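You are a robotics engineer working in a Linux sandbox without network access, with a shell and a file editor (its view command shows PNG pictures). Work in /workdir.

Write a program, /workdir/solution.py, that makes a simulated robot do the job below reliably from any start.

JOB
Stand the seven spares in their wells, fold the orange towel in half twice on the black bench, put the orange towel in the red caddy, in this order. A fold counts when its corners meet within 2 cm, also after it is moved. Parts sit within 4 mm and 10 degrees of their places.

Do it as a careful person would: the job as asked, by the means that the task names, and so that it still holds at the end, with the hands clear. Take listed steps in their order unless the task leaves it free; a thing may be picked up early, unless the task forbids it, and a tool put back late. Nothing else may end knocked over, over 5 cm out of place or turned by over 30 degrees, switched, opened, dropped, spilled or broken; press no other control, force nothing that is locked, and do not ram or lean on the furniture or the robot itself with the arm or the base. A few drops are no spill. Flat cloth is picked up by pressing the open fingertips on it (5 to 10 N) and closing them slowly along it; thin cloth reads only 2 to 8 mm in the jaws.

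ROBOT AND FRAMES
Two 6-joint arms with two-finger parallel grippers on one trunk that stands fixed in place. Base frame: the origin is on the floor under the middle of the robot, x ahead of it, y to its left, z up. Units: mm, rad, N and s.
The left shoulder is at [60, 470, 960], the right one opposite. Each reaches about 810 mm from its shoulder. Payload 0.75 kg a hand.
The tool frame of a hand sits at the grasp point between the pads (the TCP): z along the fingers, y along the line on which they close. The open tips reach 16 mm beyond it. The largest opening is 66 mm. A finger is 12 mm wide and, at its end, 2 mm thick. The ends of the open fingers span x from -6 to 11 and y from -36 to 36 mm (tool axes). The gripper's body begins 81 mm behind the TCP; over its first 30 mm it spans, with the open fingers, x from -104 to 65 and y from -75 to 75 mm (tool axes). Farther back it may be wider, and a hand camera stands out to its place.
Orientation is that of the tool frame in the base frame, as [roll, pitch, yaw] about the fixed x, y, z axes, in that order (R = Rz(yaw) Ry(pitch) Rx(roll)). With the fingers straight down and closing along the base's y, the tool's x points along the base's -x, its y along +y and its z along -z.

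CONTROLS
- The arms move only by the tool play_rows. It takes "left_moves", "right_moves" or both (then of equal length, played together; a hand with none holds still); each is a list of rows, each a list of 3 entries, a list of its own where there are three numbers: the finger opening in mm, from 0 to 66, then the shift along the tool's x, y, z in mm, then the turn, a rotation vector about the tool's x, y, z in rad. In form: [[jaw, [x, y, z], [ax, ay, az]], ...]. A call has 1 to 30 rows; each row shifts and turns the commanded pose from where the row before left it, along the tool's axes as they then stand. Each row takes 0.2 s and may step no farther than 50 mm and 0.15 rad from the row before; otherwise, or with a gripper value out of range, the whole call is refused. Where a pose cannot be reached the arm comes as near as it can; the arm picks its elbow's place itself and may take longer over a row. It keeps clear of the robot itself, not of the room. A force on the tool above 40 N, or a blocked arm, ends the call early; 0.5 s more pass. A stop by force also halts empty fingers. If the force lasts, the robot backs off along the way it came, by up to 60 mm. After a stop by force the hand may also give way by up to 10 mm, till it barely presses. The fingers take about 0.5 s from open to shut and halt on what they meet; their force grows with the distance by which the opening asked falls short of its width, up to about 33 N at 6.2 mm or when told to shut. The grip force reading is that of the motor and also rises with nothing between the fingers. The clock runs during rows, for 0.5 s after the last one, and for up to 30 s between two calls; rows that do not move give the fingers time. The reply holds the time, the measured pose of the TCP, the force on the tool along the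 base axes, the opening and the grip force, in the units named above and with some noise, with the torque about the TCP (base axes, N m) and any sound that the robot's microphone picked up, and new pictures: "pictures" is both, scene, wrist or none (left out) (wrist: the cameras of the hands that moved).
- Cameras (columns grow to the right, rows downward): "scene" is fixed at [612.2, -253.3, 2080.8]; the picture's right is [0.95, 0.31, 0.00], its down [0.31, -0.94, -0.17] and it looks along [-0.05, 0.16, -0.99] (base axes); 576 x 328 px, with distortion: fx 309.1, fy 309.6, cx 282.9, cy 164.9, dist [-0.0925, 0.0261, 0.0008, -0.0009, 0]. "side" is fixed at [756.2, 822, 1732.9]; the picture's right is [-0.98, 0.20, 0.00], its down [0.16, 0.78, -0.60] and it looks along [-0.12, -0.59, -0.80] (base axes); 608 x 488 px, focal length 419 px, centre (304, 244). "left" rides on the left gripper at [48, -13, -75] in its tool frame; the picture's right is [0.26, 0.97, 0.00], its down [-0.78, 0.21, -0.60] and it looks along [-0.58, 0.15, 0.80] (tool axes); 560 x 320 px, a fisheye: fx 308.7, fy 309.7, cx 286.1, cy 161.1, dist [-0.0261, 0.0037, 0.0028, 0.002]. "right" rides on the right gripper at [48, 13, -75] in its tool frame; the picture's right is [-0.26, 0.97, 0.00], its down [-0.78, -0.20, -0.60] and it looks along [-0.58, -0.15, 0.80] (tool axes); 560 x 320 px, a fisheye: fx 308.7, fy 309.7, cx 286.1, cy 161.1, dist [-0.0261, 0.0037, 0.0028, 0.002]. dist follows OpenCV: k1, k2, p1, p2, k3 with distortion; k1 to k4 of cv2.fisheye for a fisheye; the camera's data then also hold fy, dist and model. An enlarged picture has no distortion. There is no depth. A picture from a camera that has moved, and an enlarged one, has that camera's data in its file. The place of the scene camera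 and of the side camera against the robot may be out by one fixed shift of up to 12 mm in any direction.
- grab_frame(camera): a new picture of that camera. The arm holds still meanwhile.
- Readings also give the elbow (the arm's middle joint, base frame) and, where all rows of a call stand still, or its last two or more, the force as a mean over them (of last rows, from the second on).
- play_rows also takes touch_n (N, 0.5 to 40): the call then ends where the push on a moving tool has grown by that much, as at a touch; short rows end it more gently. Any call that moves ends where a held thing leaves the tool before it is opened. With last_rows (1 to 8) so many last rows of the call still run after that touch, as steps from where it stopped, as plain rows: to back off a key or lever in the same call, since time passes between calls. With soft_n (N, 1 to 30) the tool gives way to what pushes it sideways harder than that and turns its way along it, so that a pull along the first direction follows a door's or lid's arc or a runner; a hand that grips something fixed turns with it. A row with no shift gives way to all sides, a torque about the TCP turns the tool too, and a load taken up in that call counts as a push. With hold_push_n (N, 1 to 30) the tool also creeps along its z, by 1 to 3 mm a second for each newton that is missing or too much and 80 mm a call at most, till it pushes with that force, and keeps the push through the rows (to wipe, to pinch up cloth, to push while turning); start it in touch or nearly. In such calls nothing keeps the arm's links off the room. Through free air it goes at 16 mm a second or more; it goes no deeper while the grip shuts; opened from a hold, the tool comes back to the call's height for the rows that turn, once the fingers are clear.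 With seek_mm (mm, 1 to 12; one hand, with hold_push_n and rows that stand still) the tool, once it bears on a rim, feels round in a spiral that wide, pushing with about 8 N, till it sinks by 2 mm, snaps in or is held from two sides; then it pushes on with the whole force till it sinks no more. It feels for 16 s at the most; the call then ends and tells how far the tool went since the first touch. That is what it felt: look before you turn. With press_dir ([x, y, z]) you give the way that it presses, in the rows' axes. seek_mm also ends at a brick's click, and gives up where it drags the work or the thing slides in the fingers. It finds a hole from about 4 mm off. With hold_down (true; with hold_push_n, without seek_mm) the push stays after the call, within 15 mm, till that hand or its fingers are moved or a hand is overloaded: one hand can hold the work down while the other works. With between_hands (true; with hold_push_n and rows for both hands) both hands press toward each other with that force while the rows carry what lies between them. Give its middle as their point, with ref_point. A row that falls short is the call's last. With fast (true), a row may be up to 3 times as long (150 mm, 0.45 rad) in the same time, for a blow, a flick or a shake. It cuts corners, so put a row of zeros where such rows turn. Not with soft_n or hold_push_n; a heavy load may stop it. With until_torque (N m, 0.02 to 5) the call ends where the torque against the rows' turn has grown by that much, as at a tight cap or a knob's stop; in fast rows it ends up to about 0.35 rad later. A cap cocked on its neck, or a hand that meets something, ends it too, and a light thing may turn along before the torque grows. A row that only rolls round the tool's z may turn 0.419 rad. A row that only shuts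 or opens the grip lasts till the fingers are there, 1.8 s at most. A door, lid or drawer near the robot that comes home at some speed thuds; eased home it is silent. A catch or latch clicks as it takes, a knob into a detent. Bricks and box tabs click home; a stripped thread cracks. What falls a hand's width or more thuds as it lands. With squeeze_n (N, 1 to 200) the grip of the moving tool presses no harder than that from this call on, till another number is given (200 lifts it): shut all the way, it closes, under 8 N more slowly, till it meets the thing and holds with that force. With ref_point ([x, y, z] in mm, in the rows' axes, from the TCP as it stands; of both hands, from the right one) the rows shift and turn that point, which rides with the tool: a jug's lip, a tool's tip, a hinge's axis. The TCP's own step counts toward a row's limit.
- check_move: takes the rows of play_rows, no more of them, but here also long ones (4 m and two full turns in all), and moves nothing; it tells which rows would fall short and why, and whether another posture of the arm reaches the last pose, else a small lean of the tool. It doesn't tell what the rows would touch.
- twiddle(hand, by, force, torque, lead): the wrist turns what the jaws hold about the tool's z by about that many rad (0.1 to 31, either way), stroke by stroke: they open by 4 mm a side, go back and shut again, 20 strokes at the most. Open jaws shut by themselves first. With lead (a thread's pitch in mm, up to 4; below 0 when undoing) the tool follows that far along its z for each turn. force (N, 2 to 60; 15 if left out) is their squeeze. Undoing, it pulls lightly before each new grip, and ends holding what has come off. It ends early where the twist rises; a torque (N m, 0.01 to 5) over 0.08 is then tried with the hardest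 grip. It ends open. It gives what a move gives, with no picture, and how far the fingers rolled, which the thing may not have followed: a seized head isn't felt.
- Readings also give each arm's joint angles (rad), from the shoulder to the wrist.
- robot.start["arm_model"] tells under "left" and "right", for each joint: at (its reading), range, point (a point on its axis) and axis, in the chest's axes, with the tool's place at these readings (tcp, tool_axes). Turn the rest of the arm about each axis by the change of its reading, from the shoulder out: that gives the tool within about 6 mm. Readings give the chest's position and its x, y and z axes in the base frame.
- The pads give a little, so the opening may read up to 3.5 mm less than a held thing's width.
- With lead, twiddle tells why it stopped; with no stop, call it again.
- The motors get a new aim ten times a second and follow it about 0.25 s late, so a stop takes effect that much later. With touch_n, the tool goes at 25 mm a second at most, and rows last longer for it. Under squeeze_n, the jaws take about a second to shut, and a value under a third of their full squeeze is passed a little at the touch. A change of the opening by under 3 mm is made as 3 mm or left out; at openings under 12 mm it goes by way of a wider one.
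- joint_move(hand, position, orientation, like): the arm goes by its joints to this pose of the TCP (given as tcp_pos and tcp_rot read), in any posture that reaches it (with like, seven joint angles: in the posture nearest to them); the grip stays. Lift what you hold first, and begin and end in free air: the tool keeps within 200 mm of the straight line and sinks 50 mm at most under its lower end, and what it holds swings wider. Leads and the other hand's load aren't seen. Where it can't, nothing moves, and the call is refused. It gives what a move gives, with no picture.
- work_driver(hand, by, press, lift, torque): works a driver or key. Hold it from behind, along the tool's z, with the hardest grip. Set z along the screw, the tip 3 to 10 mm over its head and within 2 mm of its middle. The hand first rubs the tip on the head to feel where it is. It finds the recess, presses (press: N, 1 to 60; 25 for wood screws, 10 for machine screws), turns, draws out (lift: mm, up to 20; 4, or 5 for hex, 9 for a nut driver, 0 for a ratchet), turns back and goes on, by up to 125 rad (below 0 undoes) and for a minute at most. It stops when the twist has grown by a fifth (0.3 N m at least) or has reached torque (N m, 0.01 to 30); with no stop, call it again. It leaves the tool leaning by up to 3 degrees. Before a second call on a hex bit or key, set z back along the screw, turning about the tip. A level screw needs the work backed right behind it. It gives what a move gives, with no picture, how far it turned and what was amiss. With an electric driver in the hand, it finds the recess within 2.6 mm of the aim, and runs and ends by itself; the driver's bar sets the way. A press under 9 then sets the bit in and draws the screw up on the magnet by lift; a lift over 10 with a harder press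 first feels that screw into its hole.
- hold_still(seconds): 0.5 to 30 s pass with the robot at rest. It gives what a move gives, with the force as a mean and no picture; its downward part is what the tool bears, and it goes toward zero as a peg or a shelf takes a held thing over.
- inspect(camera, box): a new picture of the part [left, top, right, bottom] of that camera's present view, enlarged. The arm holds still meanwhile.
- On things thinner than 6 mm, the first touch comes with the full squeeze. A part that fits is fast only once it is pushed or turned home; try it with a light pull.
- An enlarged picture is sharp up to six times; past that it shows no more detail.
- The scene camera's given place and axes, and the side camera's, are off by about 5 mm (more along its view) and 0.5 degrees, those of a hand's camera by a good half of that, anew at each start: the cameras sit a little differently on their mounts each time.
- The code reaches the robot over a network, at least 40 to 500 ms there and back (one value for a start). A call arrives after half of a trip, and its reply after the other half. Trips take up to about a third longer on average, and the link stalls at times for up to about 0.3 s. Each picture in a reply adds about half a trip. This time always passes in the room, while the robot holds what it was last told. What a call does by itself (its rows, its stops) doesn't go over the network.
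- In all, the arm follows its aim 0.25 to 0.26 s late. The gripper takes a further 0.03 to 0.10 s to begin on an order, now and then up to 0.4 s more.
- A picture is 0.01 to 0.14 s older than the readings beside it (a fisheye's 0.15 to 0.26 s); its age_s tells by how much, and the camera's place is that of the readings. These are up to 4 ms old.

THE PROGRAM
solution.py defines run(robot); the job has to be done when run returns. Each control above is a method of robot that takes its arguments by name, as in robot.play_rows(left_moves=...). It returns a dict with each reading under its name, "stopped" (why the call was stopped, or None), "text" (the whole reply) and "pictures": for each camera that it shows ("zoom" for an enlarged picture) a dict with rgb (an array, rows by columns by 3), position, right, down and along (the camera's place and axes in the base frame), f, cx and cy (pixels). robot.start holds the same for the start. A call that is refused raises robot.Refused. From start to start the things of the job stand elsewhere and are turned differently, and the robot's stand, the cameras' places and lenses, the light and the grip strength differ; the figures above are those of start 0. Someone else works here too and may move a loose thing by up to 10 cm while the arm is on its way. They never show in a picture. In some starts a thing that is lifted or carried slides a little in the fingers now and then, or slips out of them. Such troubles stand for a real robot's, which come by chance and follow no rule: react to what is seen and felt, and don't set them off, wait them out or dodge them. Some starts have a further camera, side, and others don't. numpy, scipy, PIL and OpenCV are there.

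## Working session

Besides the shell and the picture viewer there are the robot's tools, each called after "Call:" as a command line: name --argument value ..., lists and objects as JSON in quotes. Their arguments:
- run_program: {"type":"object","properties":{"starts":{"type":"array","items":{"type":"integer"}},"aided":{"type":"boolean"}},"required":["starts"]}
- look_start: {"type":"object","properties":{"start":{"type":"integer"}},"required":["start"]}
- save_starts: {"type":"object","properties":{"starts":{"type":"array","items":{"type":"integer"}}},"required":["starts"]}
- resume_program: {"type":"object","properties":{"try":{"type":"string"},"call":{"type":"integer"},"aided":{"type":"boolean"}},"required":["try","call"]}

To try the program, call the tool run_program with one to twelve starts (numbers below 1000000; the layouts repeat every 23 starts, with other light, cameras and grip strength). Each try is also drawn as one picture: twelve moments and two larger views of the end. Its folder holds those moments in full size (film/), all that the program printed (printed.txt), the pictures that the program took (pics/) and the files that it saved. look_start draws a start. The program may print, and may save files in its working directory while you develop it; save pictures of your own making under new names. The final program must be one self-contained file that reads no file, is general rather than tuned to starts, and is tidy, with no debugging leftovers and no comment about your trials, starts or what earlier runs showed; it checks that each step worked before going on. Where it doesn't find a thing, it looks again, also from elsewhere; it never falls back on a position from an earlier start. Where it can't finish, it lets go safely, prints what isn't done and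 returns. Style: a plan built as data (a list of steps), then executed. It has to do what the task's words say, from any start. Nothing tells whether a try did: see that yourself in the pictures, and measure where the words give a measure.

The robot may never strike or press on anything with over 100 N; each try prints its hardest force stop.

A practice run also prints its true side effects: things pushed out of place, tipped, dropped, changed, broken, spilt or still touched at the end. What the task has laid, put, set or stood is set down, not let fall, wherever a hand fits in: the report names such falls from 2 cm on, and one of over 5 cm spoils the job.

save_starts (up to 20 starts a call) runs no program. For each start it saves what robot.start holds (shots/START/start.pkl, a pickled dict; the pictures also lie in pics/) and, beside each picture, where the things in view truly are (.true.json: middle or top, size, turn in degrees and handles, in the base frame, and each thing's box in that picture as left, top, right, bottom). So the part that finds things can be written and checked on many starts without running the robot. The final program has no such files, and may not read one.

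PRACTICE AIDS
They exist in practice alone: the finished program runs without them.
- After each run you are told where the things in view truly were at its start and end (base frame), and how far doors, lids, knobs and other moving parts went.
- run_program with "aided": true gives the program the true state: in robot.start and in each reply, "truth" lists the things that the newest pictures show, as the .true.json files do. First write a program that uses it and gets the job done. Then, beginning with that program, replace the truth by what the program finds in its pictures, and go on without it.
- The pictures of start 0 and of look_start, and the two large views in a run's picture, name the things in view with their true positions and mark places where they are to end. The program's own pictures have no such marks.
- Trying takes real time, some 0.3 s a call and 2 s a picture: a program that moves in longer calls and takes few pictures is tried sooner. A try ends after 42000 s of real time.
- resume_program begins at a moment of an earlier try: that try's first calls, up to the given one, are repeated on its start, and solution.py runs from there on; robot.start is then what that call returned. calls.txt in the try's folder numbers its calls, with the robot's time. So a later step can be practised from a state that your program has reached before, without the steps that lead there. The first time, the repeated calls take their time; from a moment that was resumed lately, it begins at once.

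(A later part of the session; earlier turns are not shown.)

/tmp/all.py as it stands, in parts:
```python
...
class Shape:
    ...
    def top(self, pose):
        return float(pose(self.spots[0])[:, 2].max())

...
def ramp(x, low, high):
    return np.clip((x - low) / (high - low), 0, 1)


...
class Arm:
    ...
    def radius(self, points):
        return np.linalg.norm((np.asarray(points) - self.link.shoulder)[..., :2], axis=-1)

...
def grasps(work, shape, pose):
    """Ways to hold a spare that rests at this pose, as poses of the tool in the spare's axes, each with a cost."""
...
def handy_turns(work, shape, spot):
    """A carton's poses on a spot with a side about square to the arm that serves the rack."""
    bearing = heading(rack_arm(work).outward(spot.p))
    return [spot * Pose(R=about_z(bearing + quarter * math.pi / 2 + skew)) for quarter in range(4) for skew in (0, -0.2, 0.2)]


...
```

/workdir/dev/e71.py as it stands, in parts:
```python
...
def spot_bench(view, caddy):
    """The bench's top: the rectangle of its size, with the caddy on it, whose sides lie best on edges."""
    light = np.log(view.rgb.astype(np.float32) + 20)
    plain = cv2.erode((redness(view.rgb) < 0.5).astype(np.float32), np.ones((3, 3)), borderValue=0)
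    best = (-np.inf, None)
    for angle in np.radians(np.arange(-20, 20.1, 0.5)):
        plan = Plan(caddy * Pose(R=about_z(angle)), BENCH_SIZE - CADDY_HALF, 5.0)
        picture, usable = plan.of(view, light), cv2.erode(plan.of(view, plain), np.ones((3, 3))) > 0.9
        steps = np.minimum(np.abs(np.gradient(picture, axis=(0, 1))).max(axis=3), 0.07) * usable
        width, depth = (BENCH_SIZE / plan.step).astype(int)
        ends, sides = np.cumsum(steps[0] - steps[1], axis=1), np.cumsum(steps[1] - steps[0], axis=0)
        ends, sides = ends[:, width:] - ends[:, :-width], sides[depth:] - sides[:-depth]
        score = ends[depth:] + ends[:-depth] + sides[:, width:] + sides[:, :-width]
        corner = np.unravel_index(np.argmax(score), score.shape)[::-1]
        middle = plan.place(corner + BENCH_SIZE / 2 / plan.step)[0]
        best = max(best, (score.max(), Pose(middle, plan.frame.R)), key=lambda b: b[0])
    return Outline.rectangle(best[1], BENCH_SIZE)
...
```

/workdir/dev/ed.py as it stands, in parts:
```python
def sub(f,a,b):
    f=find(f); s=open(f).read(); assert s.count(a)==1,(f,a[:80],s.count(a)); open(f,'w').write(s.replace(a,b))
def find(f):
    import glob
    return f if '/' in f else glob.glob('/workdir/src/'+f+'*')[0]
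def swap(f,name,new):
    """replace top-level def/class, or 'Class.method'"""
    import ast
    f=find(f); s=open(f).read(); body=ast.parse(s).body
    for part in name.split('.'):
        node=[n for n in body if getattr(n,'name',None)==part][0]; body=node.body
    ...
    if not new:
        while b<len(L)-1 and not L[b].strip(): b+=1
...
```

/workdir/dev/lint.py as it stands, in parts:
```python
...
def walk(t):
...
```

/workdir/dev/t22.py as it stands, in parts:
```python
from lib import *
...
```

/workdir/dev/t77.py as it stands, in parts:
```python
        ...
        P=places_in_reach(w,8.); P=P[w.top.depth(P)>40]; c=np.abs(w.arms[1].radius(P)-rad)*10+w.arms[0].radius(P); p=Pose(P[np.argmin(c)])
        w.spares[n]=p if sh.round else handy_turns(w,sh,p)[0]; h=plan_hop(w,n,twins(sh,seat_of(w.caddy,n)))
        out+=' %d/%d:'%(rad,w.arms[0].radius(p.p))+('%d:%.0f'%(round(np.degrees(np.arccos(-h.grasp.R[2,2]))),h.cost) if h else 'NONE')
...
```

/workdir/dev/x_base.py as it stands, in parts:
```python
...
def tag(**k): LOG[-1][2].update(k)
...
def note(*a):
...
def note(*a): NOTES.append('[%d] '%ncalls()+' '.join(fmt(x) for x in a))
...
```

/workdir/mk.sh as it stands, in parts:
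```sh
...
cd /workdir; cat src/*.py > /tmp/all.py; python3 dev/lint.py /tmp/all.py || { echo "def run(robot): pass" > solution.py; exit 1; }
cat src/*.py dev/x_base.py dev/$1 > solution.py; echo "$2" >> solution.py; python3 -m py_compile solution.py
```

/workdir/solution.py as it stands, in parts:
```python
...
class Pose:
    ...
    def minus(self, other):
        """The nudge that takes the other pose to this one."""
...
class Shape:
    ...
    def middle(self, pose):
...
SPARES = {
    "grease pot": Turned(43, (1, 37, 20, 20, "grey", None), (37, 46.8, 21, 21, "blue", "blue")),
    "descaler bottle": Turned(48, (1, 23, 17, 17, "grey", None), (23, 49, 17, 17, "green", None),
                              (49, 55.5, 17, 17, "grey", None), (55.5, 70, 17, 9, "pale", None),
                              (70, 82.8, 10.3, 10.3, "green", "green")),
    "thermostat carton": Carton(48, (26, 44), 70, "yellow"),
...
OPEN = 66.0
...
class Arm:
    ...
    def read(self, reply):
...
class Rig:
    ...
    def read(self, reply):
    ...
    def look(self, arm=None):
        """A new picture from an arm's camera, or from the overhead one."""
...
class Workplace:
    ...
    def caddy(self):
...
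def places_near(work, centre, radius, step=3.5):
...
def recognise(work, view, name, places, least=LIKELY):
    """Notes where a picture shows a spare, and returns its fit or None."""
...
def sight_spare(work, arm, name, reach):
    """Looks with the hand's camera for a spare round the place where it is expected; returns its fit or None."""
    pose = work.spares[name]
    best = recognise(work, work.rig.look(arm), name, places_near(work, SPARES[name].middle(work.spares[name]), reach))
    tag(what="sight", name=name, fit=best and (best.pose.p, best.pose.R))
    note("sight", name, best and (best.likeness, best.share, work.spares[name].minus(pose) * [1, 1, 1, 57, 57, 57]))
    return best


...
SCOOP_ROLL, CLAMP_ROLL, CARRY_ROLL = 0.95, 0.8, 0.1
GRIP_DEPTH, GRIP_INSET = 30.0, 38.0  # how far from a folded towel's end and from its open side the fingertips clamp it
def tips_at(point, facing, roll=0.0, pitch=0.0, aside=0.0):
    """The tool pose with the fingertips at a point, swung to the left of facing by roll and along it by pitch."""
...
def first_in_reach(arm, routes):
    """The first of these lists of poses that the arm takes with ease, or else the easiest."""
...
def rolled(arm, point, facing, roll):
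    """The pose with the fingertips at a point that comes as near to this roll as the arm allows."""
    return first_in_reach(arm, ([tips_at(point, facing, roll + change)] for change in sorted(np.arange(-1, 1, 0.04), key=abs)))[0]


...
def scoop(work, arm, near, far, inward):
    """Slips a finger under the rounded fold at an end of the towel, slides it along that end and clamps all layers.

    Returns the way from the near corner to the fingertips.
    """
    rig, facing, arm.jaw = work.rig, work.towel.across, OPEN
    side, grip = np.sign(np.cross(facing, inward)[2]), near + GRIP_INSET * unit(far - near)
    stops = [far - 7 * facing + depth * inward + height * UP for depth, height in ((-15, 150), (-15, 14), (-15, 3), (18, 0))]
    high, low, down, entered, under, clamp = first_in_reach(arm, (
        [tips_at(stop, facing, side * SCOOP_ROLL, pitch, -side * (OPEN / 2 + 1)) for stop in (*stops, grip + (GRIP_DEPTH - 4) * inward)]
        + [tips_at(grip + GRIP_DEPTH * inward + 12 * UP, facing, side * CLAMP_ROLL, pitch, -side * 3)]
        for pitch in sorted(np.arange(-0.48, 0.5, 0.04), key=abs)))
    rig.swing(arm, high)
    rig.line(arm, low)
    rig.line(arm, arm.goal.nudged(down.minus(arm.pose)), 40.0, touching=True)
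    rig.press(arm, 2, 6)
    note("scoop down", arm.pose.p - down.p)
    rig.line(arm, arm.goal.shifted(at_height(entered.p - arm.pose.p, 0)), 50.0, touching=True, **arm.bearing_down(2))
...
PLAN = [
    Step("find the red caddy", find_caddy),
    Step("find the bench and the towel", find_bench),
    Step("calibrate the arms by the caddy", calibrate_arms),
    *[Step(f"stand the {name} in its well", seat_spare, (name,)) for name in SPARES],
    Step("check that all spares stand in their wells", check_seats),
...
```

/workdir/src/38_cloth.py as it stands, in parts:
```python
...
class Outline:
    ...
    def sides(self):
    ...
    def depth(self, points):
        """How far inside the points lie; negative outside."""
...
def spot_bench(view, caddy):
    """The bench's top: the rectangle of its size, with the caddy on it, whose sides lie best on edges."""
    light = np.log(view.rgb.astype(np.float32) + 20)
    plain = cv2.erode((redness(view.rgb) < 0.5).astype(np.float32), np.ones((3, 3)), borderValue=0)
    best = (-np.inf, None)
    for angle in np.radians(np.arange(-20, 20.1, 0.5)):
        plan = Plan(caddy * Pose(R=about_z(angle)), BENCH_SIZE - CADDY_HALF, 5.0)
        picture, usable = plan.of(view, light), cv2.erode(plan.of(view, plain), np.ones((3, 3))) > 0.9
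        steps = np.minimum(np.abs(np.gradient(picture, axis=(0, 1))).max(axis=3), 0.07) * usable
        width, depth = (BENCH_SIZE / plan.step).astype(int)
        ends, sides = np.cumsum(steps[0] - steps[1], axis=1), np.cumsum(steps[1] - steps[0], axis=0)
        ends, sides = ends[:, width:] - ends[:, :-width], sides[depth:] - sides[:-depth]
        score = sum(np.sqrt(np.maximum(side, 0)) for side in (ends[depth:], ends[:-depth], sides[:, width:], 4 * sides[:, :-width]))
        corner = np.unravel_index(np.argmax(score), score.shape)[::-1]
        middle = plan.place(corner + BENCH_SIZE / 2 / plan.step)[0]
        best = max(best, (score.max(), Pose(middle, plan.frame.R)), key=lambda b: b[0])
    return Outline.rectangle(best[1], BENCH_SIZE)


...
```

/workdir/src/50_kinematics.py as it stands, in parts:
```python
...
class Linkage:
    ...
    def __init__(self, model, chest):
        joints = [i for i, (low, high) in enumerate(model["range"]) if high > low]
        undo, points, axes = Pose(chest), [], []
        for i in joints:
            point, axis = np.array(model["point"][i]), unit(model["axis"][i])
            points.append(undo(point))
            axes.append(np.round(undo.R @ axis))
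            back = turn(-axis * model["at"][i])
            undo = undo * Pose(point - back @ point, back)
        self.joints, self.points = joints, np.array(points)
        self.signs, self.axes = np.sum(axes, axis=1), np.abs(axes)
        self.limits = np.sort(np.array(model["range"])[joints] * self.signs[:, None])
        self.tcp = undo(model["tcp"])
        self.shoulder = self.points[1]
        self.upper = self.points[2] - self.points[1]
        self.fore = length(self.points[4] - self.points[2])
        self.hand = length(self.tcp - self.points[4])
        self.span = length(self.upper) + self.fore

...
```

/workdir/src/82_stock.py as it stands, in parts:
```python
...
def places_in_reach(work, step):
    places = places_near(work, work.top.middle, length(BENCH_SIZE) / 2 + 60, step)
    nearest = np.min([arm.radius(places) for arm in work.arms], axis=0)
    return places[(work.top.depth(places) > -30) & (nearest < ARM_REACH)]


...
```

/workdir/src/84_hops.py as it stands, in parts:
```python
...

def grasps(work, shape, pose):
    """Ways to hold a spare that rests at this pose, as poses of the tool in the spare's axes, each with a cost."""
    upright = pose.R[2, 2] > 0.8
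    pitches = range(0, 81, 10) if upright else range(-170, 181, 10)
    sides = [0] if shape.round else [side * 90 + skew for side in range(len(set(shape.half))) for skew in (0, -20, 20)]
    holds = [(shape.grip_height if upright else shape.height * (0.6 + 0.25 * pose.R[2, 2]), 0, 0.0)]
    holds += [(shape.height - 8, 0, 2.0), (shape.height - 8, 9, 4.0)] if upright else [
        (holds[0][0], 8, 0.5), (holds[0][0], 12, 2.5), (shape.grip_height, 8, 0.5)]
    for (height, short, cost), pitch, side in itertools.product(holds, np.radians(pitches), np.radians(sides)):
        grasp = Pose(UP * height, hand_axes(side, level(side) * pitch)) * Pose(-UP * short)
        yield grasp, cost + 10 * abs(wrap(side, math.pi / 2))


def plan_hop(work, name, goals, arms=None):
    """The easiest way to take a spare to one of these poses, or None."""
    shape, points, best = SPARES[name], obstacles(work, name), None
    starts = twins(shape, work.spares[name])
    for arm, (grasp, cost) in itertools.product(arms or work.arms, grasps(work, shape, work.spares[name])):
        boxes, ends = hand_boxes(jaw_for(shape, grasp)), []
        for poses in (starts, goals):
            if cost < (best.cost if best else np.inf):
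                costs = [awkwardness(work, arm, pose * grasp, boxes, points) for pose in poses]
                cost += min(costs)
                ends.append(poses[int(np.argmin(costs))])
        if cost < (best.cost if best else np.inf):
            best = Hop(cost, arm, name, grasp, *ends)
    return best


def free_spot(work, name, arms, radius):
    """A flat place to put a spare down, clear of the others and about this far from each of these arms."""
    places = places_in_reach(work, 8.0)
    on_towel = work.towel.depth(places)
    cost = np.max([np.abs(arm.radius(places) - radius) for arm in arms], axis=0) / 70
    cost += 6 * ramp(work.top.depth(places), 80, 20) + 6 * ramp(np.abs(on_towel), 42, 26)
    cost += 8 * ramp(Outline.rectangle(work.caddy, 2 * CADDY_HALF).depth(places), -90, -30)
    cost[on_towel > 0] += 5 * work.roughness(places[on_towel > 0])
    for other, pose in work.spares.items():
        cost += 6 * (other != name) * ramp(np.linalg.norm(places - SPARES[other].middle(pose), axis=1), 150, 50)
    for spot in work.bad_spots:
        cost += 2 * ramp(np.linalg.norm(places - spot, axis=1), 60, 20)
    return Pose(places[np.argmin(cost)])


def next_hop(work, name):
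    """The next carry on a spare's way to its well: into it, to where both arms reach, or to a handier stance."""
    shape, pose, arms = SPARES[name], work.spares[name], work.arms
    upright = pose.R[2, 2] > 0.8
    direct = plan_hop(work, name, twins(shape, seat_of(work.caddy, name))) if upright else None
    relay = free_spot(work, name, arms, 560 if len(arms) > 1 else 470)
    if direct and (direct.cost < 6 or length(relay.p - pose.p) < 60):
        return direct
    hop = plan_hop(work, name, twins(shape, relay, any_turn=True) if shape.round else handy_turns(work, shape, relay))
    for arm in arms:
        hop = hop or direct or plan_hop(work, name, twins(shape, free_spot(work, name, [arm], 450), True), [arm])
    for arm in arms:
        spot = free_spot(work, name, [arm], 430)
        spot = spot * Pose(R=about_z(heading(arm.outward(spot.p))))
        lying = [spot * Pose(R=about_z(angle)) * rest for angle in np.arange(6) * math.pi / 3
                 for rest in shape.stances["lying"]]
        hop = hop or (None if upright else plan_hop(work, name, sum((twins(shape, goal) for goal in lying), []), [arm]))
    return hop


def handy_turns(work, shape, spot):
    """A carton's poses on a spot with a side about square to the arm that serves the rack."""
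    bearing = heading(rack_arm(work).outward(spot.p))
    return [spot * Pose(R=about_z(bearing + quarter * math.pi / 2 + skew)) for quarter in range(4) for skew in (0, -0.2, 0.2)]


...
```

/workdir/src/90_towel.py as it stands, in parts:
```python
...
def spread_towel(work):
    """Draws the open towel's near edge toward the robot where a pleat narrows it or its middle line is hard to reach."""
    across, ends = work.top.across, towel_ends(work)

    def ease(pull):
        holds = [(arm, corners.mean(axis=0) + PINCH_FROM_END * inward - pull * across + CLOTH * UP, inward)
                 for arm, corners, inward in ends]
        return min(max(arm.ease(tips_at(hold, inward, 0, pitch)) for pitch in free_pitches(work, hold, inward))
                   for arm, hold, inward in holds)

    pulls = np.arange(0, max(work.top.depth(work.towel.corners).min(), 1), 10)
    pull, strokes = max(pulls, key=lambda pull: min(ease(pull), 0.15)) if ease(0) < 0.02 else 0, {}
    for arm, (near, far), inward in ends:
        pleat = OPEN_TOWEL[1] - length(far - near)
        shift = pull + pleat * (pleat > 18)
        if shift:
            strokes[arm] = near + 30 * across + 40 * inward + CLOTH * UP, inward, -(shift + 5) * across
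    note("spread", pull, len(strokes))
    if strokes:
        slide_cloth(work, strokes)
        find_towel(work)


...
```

```bash
cd /workdir/dev && python3 - <<'E'
from ed import *
sub('38','score = sum(np.sqrt(np.maximum(side, 0)) for side in (ends[depth:], ends[:-depth], sides[:, width:], 4 * sides[:, :-width]))','score = ends[depth:] + ends[:-depth] + sides[:, width:] + sides[:, :-width]')
sub('82','(work.top.depth(places) > -30)','(work.top.depth(places) > -35)')
sub('90','-(shift + 5) * across','-(shift + 20) * across')
sub('84','def grasps(work, shape, pose)','def grasps(shape, pose)')
sub('84','grasps(work, shape, work.spares[name])','grasps(shape, work.spares[name])')
sub('84','def handy_turns(work, shape, spot)','def handy_turns(work, spot)')
sub('84','else handy_turns(work, shape, relay)','else handy_turns(work, relay)')
sub('84','''    cost = np.max([np.abs(arm.radius(places) - radius) for arm in arms], axis=0) / 70
''','''    radii = np.array([arm.radius(places) for arm in arms])
    cost = np.max(np.abs(radii - radius) / 70 + 10 * ramp(radii, 620, 680), axis=0)
''')
sub('50','self.joints, self.points = joints, np.array(points)','self.points = np.array(points)')
E
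grep -n "\.joints\b" ../src/*.py; sed -i 's/handy_turns(w,sh,p)/handy_turns(w,p)/' t77.py; python3 t22.py 1094 0 11 13 110; sed -n 45,175p ../src/82_stock.py
```

```text
1094 6s  | gre l10:1 l10:1 l10:1 l10:1 | des l0:1 r40:4 | the l0:1 r30:8 | dra l20:3 r20:3 | ano l0:1 r20:2 | sea l10:1 r20:2 | lam l0:1 r20:3
0 5s  | gre l10:1 r20:3 | des l40:3 r10:1 | the l10:1 r10:5 | dra l10:1 r10:3 | ano l10:1 r10:1 | sea l10:1 r10:2 | lam l10:1 r10:3
11 5s  | gre l10:1 r20:3 | des l10:1 r10:2 | the l20:2 r10:2 | dra l10:1 r10:3 | ano l10:1 r10:1 | sea l10:1 r10:2 | lam l10:1 r10:3
13 5s  | gre l10:1 r20:3 | des l10:1 r10:1 | the l10:1 r20:4 | dra l10:1 r10:3 | ano l10:1 r10:1 | sea l10:1 r10:2 | lam l10:2 r10:3
110 4s  | gre l20:2 r20:3 | des l20:2 r20:2 | the l30:5 r20:6 | dra l20:2 r20:3 | ano l20:2 r20:2 | sea l20:2 r20:2 | lam l20:2 r20:3
    widths = np.ceil(2.5 * view.focal[0] / np.linalg.norm(caddy(points) - view.pose.p, axis=1)).astype(int)
    for start, end, width in zip(*(column[view.holds(starts, -30)].tolist() for column in (starts, ends, widths))):
        cv2.line(view.hidden, start, end, 1, width)
    return view


def refit_spare(view, shape, pose, slack):
    """Fits a spare near a pose, letting it lean a little."""
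    return fit_spare(view, shape, pose, carried(pose.p - shape.middle(pose)) @ loose(slack, slack, 1.5, 0.02, 0.06))


def search_spare(work, view, name, places):
    """Fits of a spare as it is expected and, unless that is plain, on these places; weighed by how likely they are."""
    shape, view, fits = SPARES[name], without_caddy(work, view), []
    if name in work.spares:
        fits.append(refit_spare(view, shape, work.spares[name], 4.0))
        fits[0].likeness *= 1.1
    for stances, odds in ((["standing"], 1.0), (FALLEN, 0.8 if name in work.verified else 0.6)):
        if not likeliest(vacant(work, name, fits), 0.55 * odds):
            for fit in spot_spare(view, shape, places, stances, 4 + len(places) // 10000):
                misses = sum(other == name and length(shape.middle(fit.pose) - place) < 20 for other, place in work.misses)
                strayed = name not in work.verified and on_surfaces(work, fit.pose.p)[2] > work.bench
                fit.likeness *= odds * 0.7 ** (misses + strayed)
                fits.append(fit)
    return fits


def vacant(work, name, fits):
    """Those fits of a spare that don't lie where another one is."""
    taken = [SPARES[other].middle(pose) for other, pose in work.spares.items() if other != name]
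    return [fit for fit in fits if all(length((SPARES[name].middle(fit.pose) - place)[:2]) > 15 for place in taken)]


def recognise(work, view, name, places, least=LIKELY):
    """Notes where a picture shows a spare, and returns its fit or None."""
    best = likeliest(vacant(work, name, search_spare(work, view, name, places)), least)
    if best:
        work.spares[name] = nearest_twin(SPARES[name], best.pose, work.spares.get(name, best.pose))
    return best


def give_up_place(work, name, why):
    """Stops believing that a spare is where it was seen."""
    work.misses.append((name, SPARES[name].middle(work.spares.pop(name))))
    raise Mishap(why)


def likeliest(fits, least):
    return max((fit for fit in fits if fit.likeness >= least), key=lambda fit: fit.likeness, default=None)


def best_together(fits):
    """Of each spare's fits, the one that makes all spares most likely together, with no two in one place."""
    names, spots, table = list(fits), [], {}
    for row, name in enumerate(names):
        for fit in sorted(fits[name], key=lambda fit: -fit.likeness):
            spots.append(SPARES[name].middle(fit.pose)[:2])
            table.setdefault((row, next(i for i, spot in enumerate(spots) if length(spot - spots[-1]) < 24)), fit)
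    gains = np.zeros((len(names), len(spots)))
    for cell, fit in table.items():
        gains[cell] = math.sqrt(fit.likeness)
    return {names[cell[0]]: table[cell] for cell in zip(*linear_sum_assignment(-gains)) if cell in table}


def forget_unverified(work):
    work.spares = {name: pose for name, pose in work.spares.items() if name in work.verified}


def find_missing(work):
    """Searches all of the bench from overhead for the spares whose places aren't known for sure."""
    forget_unverified(work)
    view, places, fits = look_over(work, places_in_reach(work, 40.0)), places_in_reach(work, 4.0), {}
    for name in SPARES:
        if name not in work.spares:
            least = LIKELY * min(0.8 + 0.3 * sum(other == name for other, _ in work.misses), 1.8)
            fits[name] = [fit for fit in vacant(work, name, search_spare(work, view, name, places)) if fit.likeness >= least]
    for name, fit in best_together(fits).items():
        note("found", name, (fit.likeness, fit.pose))
        work.spares[name] = fit.pose


def take_stock(work):
    """Looks from overhead where the caddy and the towel are, and the spares that aren't in their wells yet."""
    check_caddy(work)
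    find_towel(work)
    work.spares.update({name: seat_of(work.caddy, name) for name in work.seated})
    expected = {name: SPARES[name].middle(pose) for name, pose in work.spares.items() if name not in work.seated}
    if expected:
        view = look_over(work, on_surfaces(work, list(expected.values())))
        for name, place in expected.items():
            if not recognise(work, view, name, places_near(work, place, 15)):
                note("stock", name, None)
                del work.spares[name]
    if len(work.spares) < len(SPARES):
        find_missing(work)


def sweep_views(work):
    """Pictures of the bench from the hands' cameras, one after another, each with the point that it looks at."""
    for arm in work.arms:
        work.rig.park(*[other for other in work.rig.arms if other is not arm])
        middle = heading(work.top.middle - arm.link.shoulder)
        for swing, radius in itertools.product(np.arange(-1.2, 1.3, 0.4), (380, 640)):
            target = at_height(arm.link.shoulder + radius * level(middle + swing), work.bench)
            pose = aimed(arm, target + 340 * UP - 130 * arm.outward(target), target)
            if work.top.depth(target) > -60 and arm.ease(pose) > 0 and in_free_air(work, arm, pose):
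                work.rig.swing(arm, pose, rest=2)
                yield work.rig.look(arm), target


def search_from_hands(work, name):
    """Looks for a spare with the hands' cameras, from several places over the bench."""
    forget_unverified(work)
    places, fits = places_in_reach(work, 4.0), []
    for view, target in sweep_views(work):
        fits += vacant(work, name, search_spare(work, view, name, places[np.linalg.norm(places - target, axis=1) < 220]))
        if likeliest(fits, 2.2 * LIKELY):
            break
    best = likeliest(fits, 1.2 * LIKELY)
    note("sweep", name, best and (best.likeness, best.pose))
    if not best:
        work.misses.clear()
        raise Mishap(f"the {name} was not found")
    work.spares[name] = best.pose
    work.verified.add(name)
    find_missing(work)
```

```bash
cd /workdir && cat > dev/final.py <<'E'
import ast,glob,re,sys
s=''.join(open(f).read() for f in sorted(glob.glob('/workdir/src/*.py')))
L=s.split('\n'); drop=set()
def dbg(v):
    if isinstance(v,ast.IfExp): v=v.body
    return isinstance(v,ast.Call) and getattr(v.func,'id','') in('note','tag','show','peek')
for n in ast.walk(ast.parse(s)):
    if isinstance(n,ast.Expr) and dbg(n.value): drop|=set(range(n.lineno-1,n.end_lineno))
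    if isinstance(n,ast.If) and not n.orelse and all(isinstance(b,ast.Expr) and dbg(b.value) for b in n.body): drop|=set(range(n.lineno-1,n.end_lineno))
out='\n'.join(l for i,l in enumerate(L) if i not in drop).rstrip()+'\n'
assert not re.search(r'\b(note|tag|show|peek)\(',out)
open('/workdir/solution.py','w').write(out); print(len(out.split('\n')),'lines')
E
cd dev; python3 - <<'E'
from ed import *
sub('86','''    pose = work.spares[name]
    best = recognise(work, work.rig.look(arm), name, places_near(work, SPARES[name].middle(work.spares[name]), reach))
    tag(what="sight", name=name, fit=best and (best.pose.p, best.pose.R))
    note("sight", name, best and (best.likeness, best.share, work.spares[name].minus(pose) * [1, 1, 1, 57, 57, 57]))
    return best
''','''    return recognise(work, work.rig.look(arm), name, places_near(work, SPARES[name].middle(work.spares[name]), reach))
''')
open('x_base.py','a').write('''
_ss=sight_spare
def sight_spare(work,arm,name,reach):
    pose=work.spares[name]; best=_ss(work,arm,name,reach)
    tag(what="sight", name=name, fit=best and (best.pose.p, best.pose.R))
    note("sight", name, best and (best.likeness, best.share, work.spares[name].minus(pose) * [1, 1, 1, 57, 57, 57]))
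    return best
''')
E
cd ..; python3 dev/final.py; python3 dev/lint.py solution.py full; head -20 solution.py; grep -n "def flanks" -A6 solution.py
```

```text
2603 lines
unused local flanks eye
long lines [2205, 2310]
import collections
import contextlib
import copy
import functools
import itertools
import math
import re

import cv2
import numpy as np
from scipy import ndimage
from scipy.linalg import block_diag
from scipy.optimize import linear_sum_assignment
from scipy.spatial.transform import Rotation

# ---------------------------------------------------------------- geometry

UP = np.array([0.0, 0.0, 1.0])


527:    def flanks(self, eye):
528-        lines, away = [], max(length(eye[:2]), 1e-6)
529-        for low, high, r0, r1, _, _ in self.bands:
530-            cosine = (r0 + (r1 - r0) * (eye[2] - low) / (high - low)) / away
531-            if abs(cosine) < 0.9:
532-                for side in (-1, 1):
533-                    out = level(heading(eye) + side * math.acos(cosine))
--
564:    def flanks(self, eye):
565-        return []
566-
567-
568-SPARES = {
569-    "grease pot": Turned(43, (1, 37, 20, 20, "grey", None), (37, 46.8, 21, 21, "blue", "blue")),
570-    "descaler bottle": Turned(48, (1, 23, 17, 17, "grey", None), (23, 49, 17, 17, "green", None),
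```

```bash
cd /workdir && sed -n '2205p;2310p' solution.py; cd dev; python3 - <<'E'
from ed import *
sub('00','import collections\n','''"""Stands seven spares in their wells, folds the towel in half twice and puts it in the caddy.

The steps are listed in PLAN, at the end of this file. Units are mm, rad and N, in the robot's base frame.
"""
import collections
''')
sub('88','''    return first_in_reach(arm, ([tips_at(point, facing, roll + change)] for change in sorted(np.arange(-1, 1, 0.04), key=abs)))[0]''','''    changes = sorted(np.arange(-1, 1, 0.04), key=abs)
    return first_in_reach(arm, ([tips_at(point, facing, roll + change)] for change in changes))[0]''')
sub('88','''    high, low, down, entered, under, clamp = first_in_reach(arm, (
        [tips_at(stop, facing, side * SCOOP_ROLL, pitch, -side * (OPEN / 2 + 1)) for stop in (*stops, grip + (GRIP_DEPTH - 4) * inward)]''','''    stops.append(grip + (GRIP_DEPTH - 4) * inward)
    high, low, down, entered, under, clamp = first_in_reach(arm, (
        [tips_at(stop, facing, side * SCOOP_ROLL, pitch, -side * (OPEN / 2 + 1)) for stop in stops]''')
E
cd ..; python3 dev/final.py; python3 dev/lint.py solution.py full; cp solution.py dev/final_v1.py
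```

```text
    lines = (near + 100 * inward, near + 8 * inward), (far + 8 * inward, far + 100 * inward), (near + 8 * across, far - 8 * across)
        [tips_at(stop, facing, side * SCOOP_ROLL, pitch, -side * (OPEN / 2 + 1)) for stop in (*stops, grip + (GRIP_DEPTH - 4) * inward)]
2609 lines
unused local flanks eye
long lines [2210]
```

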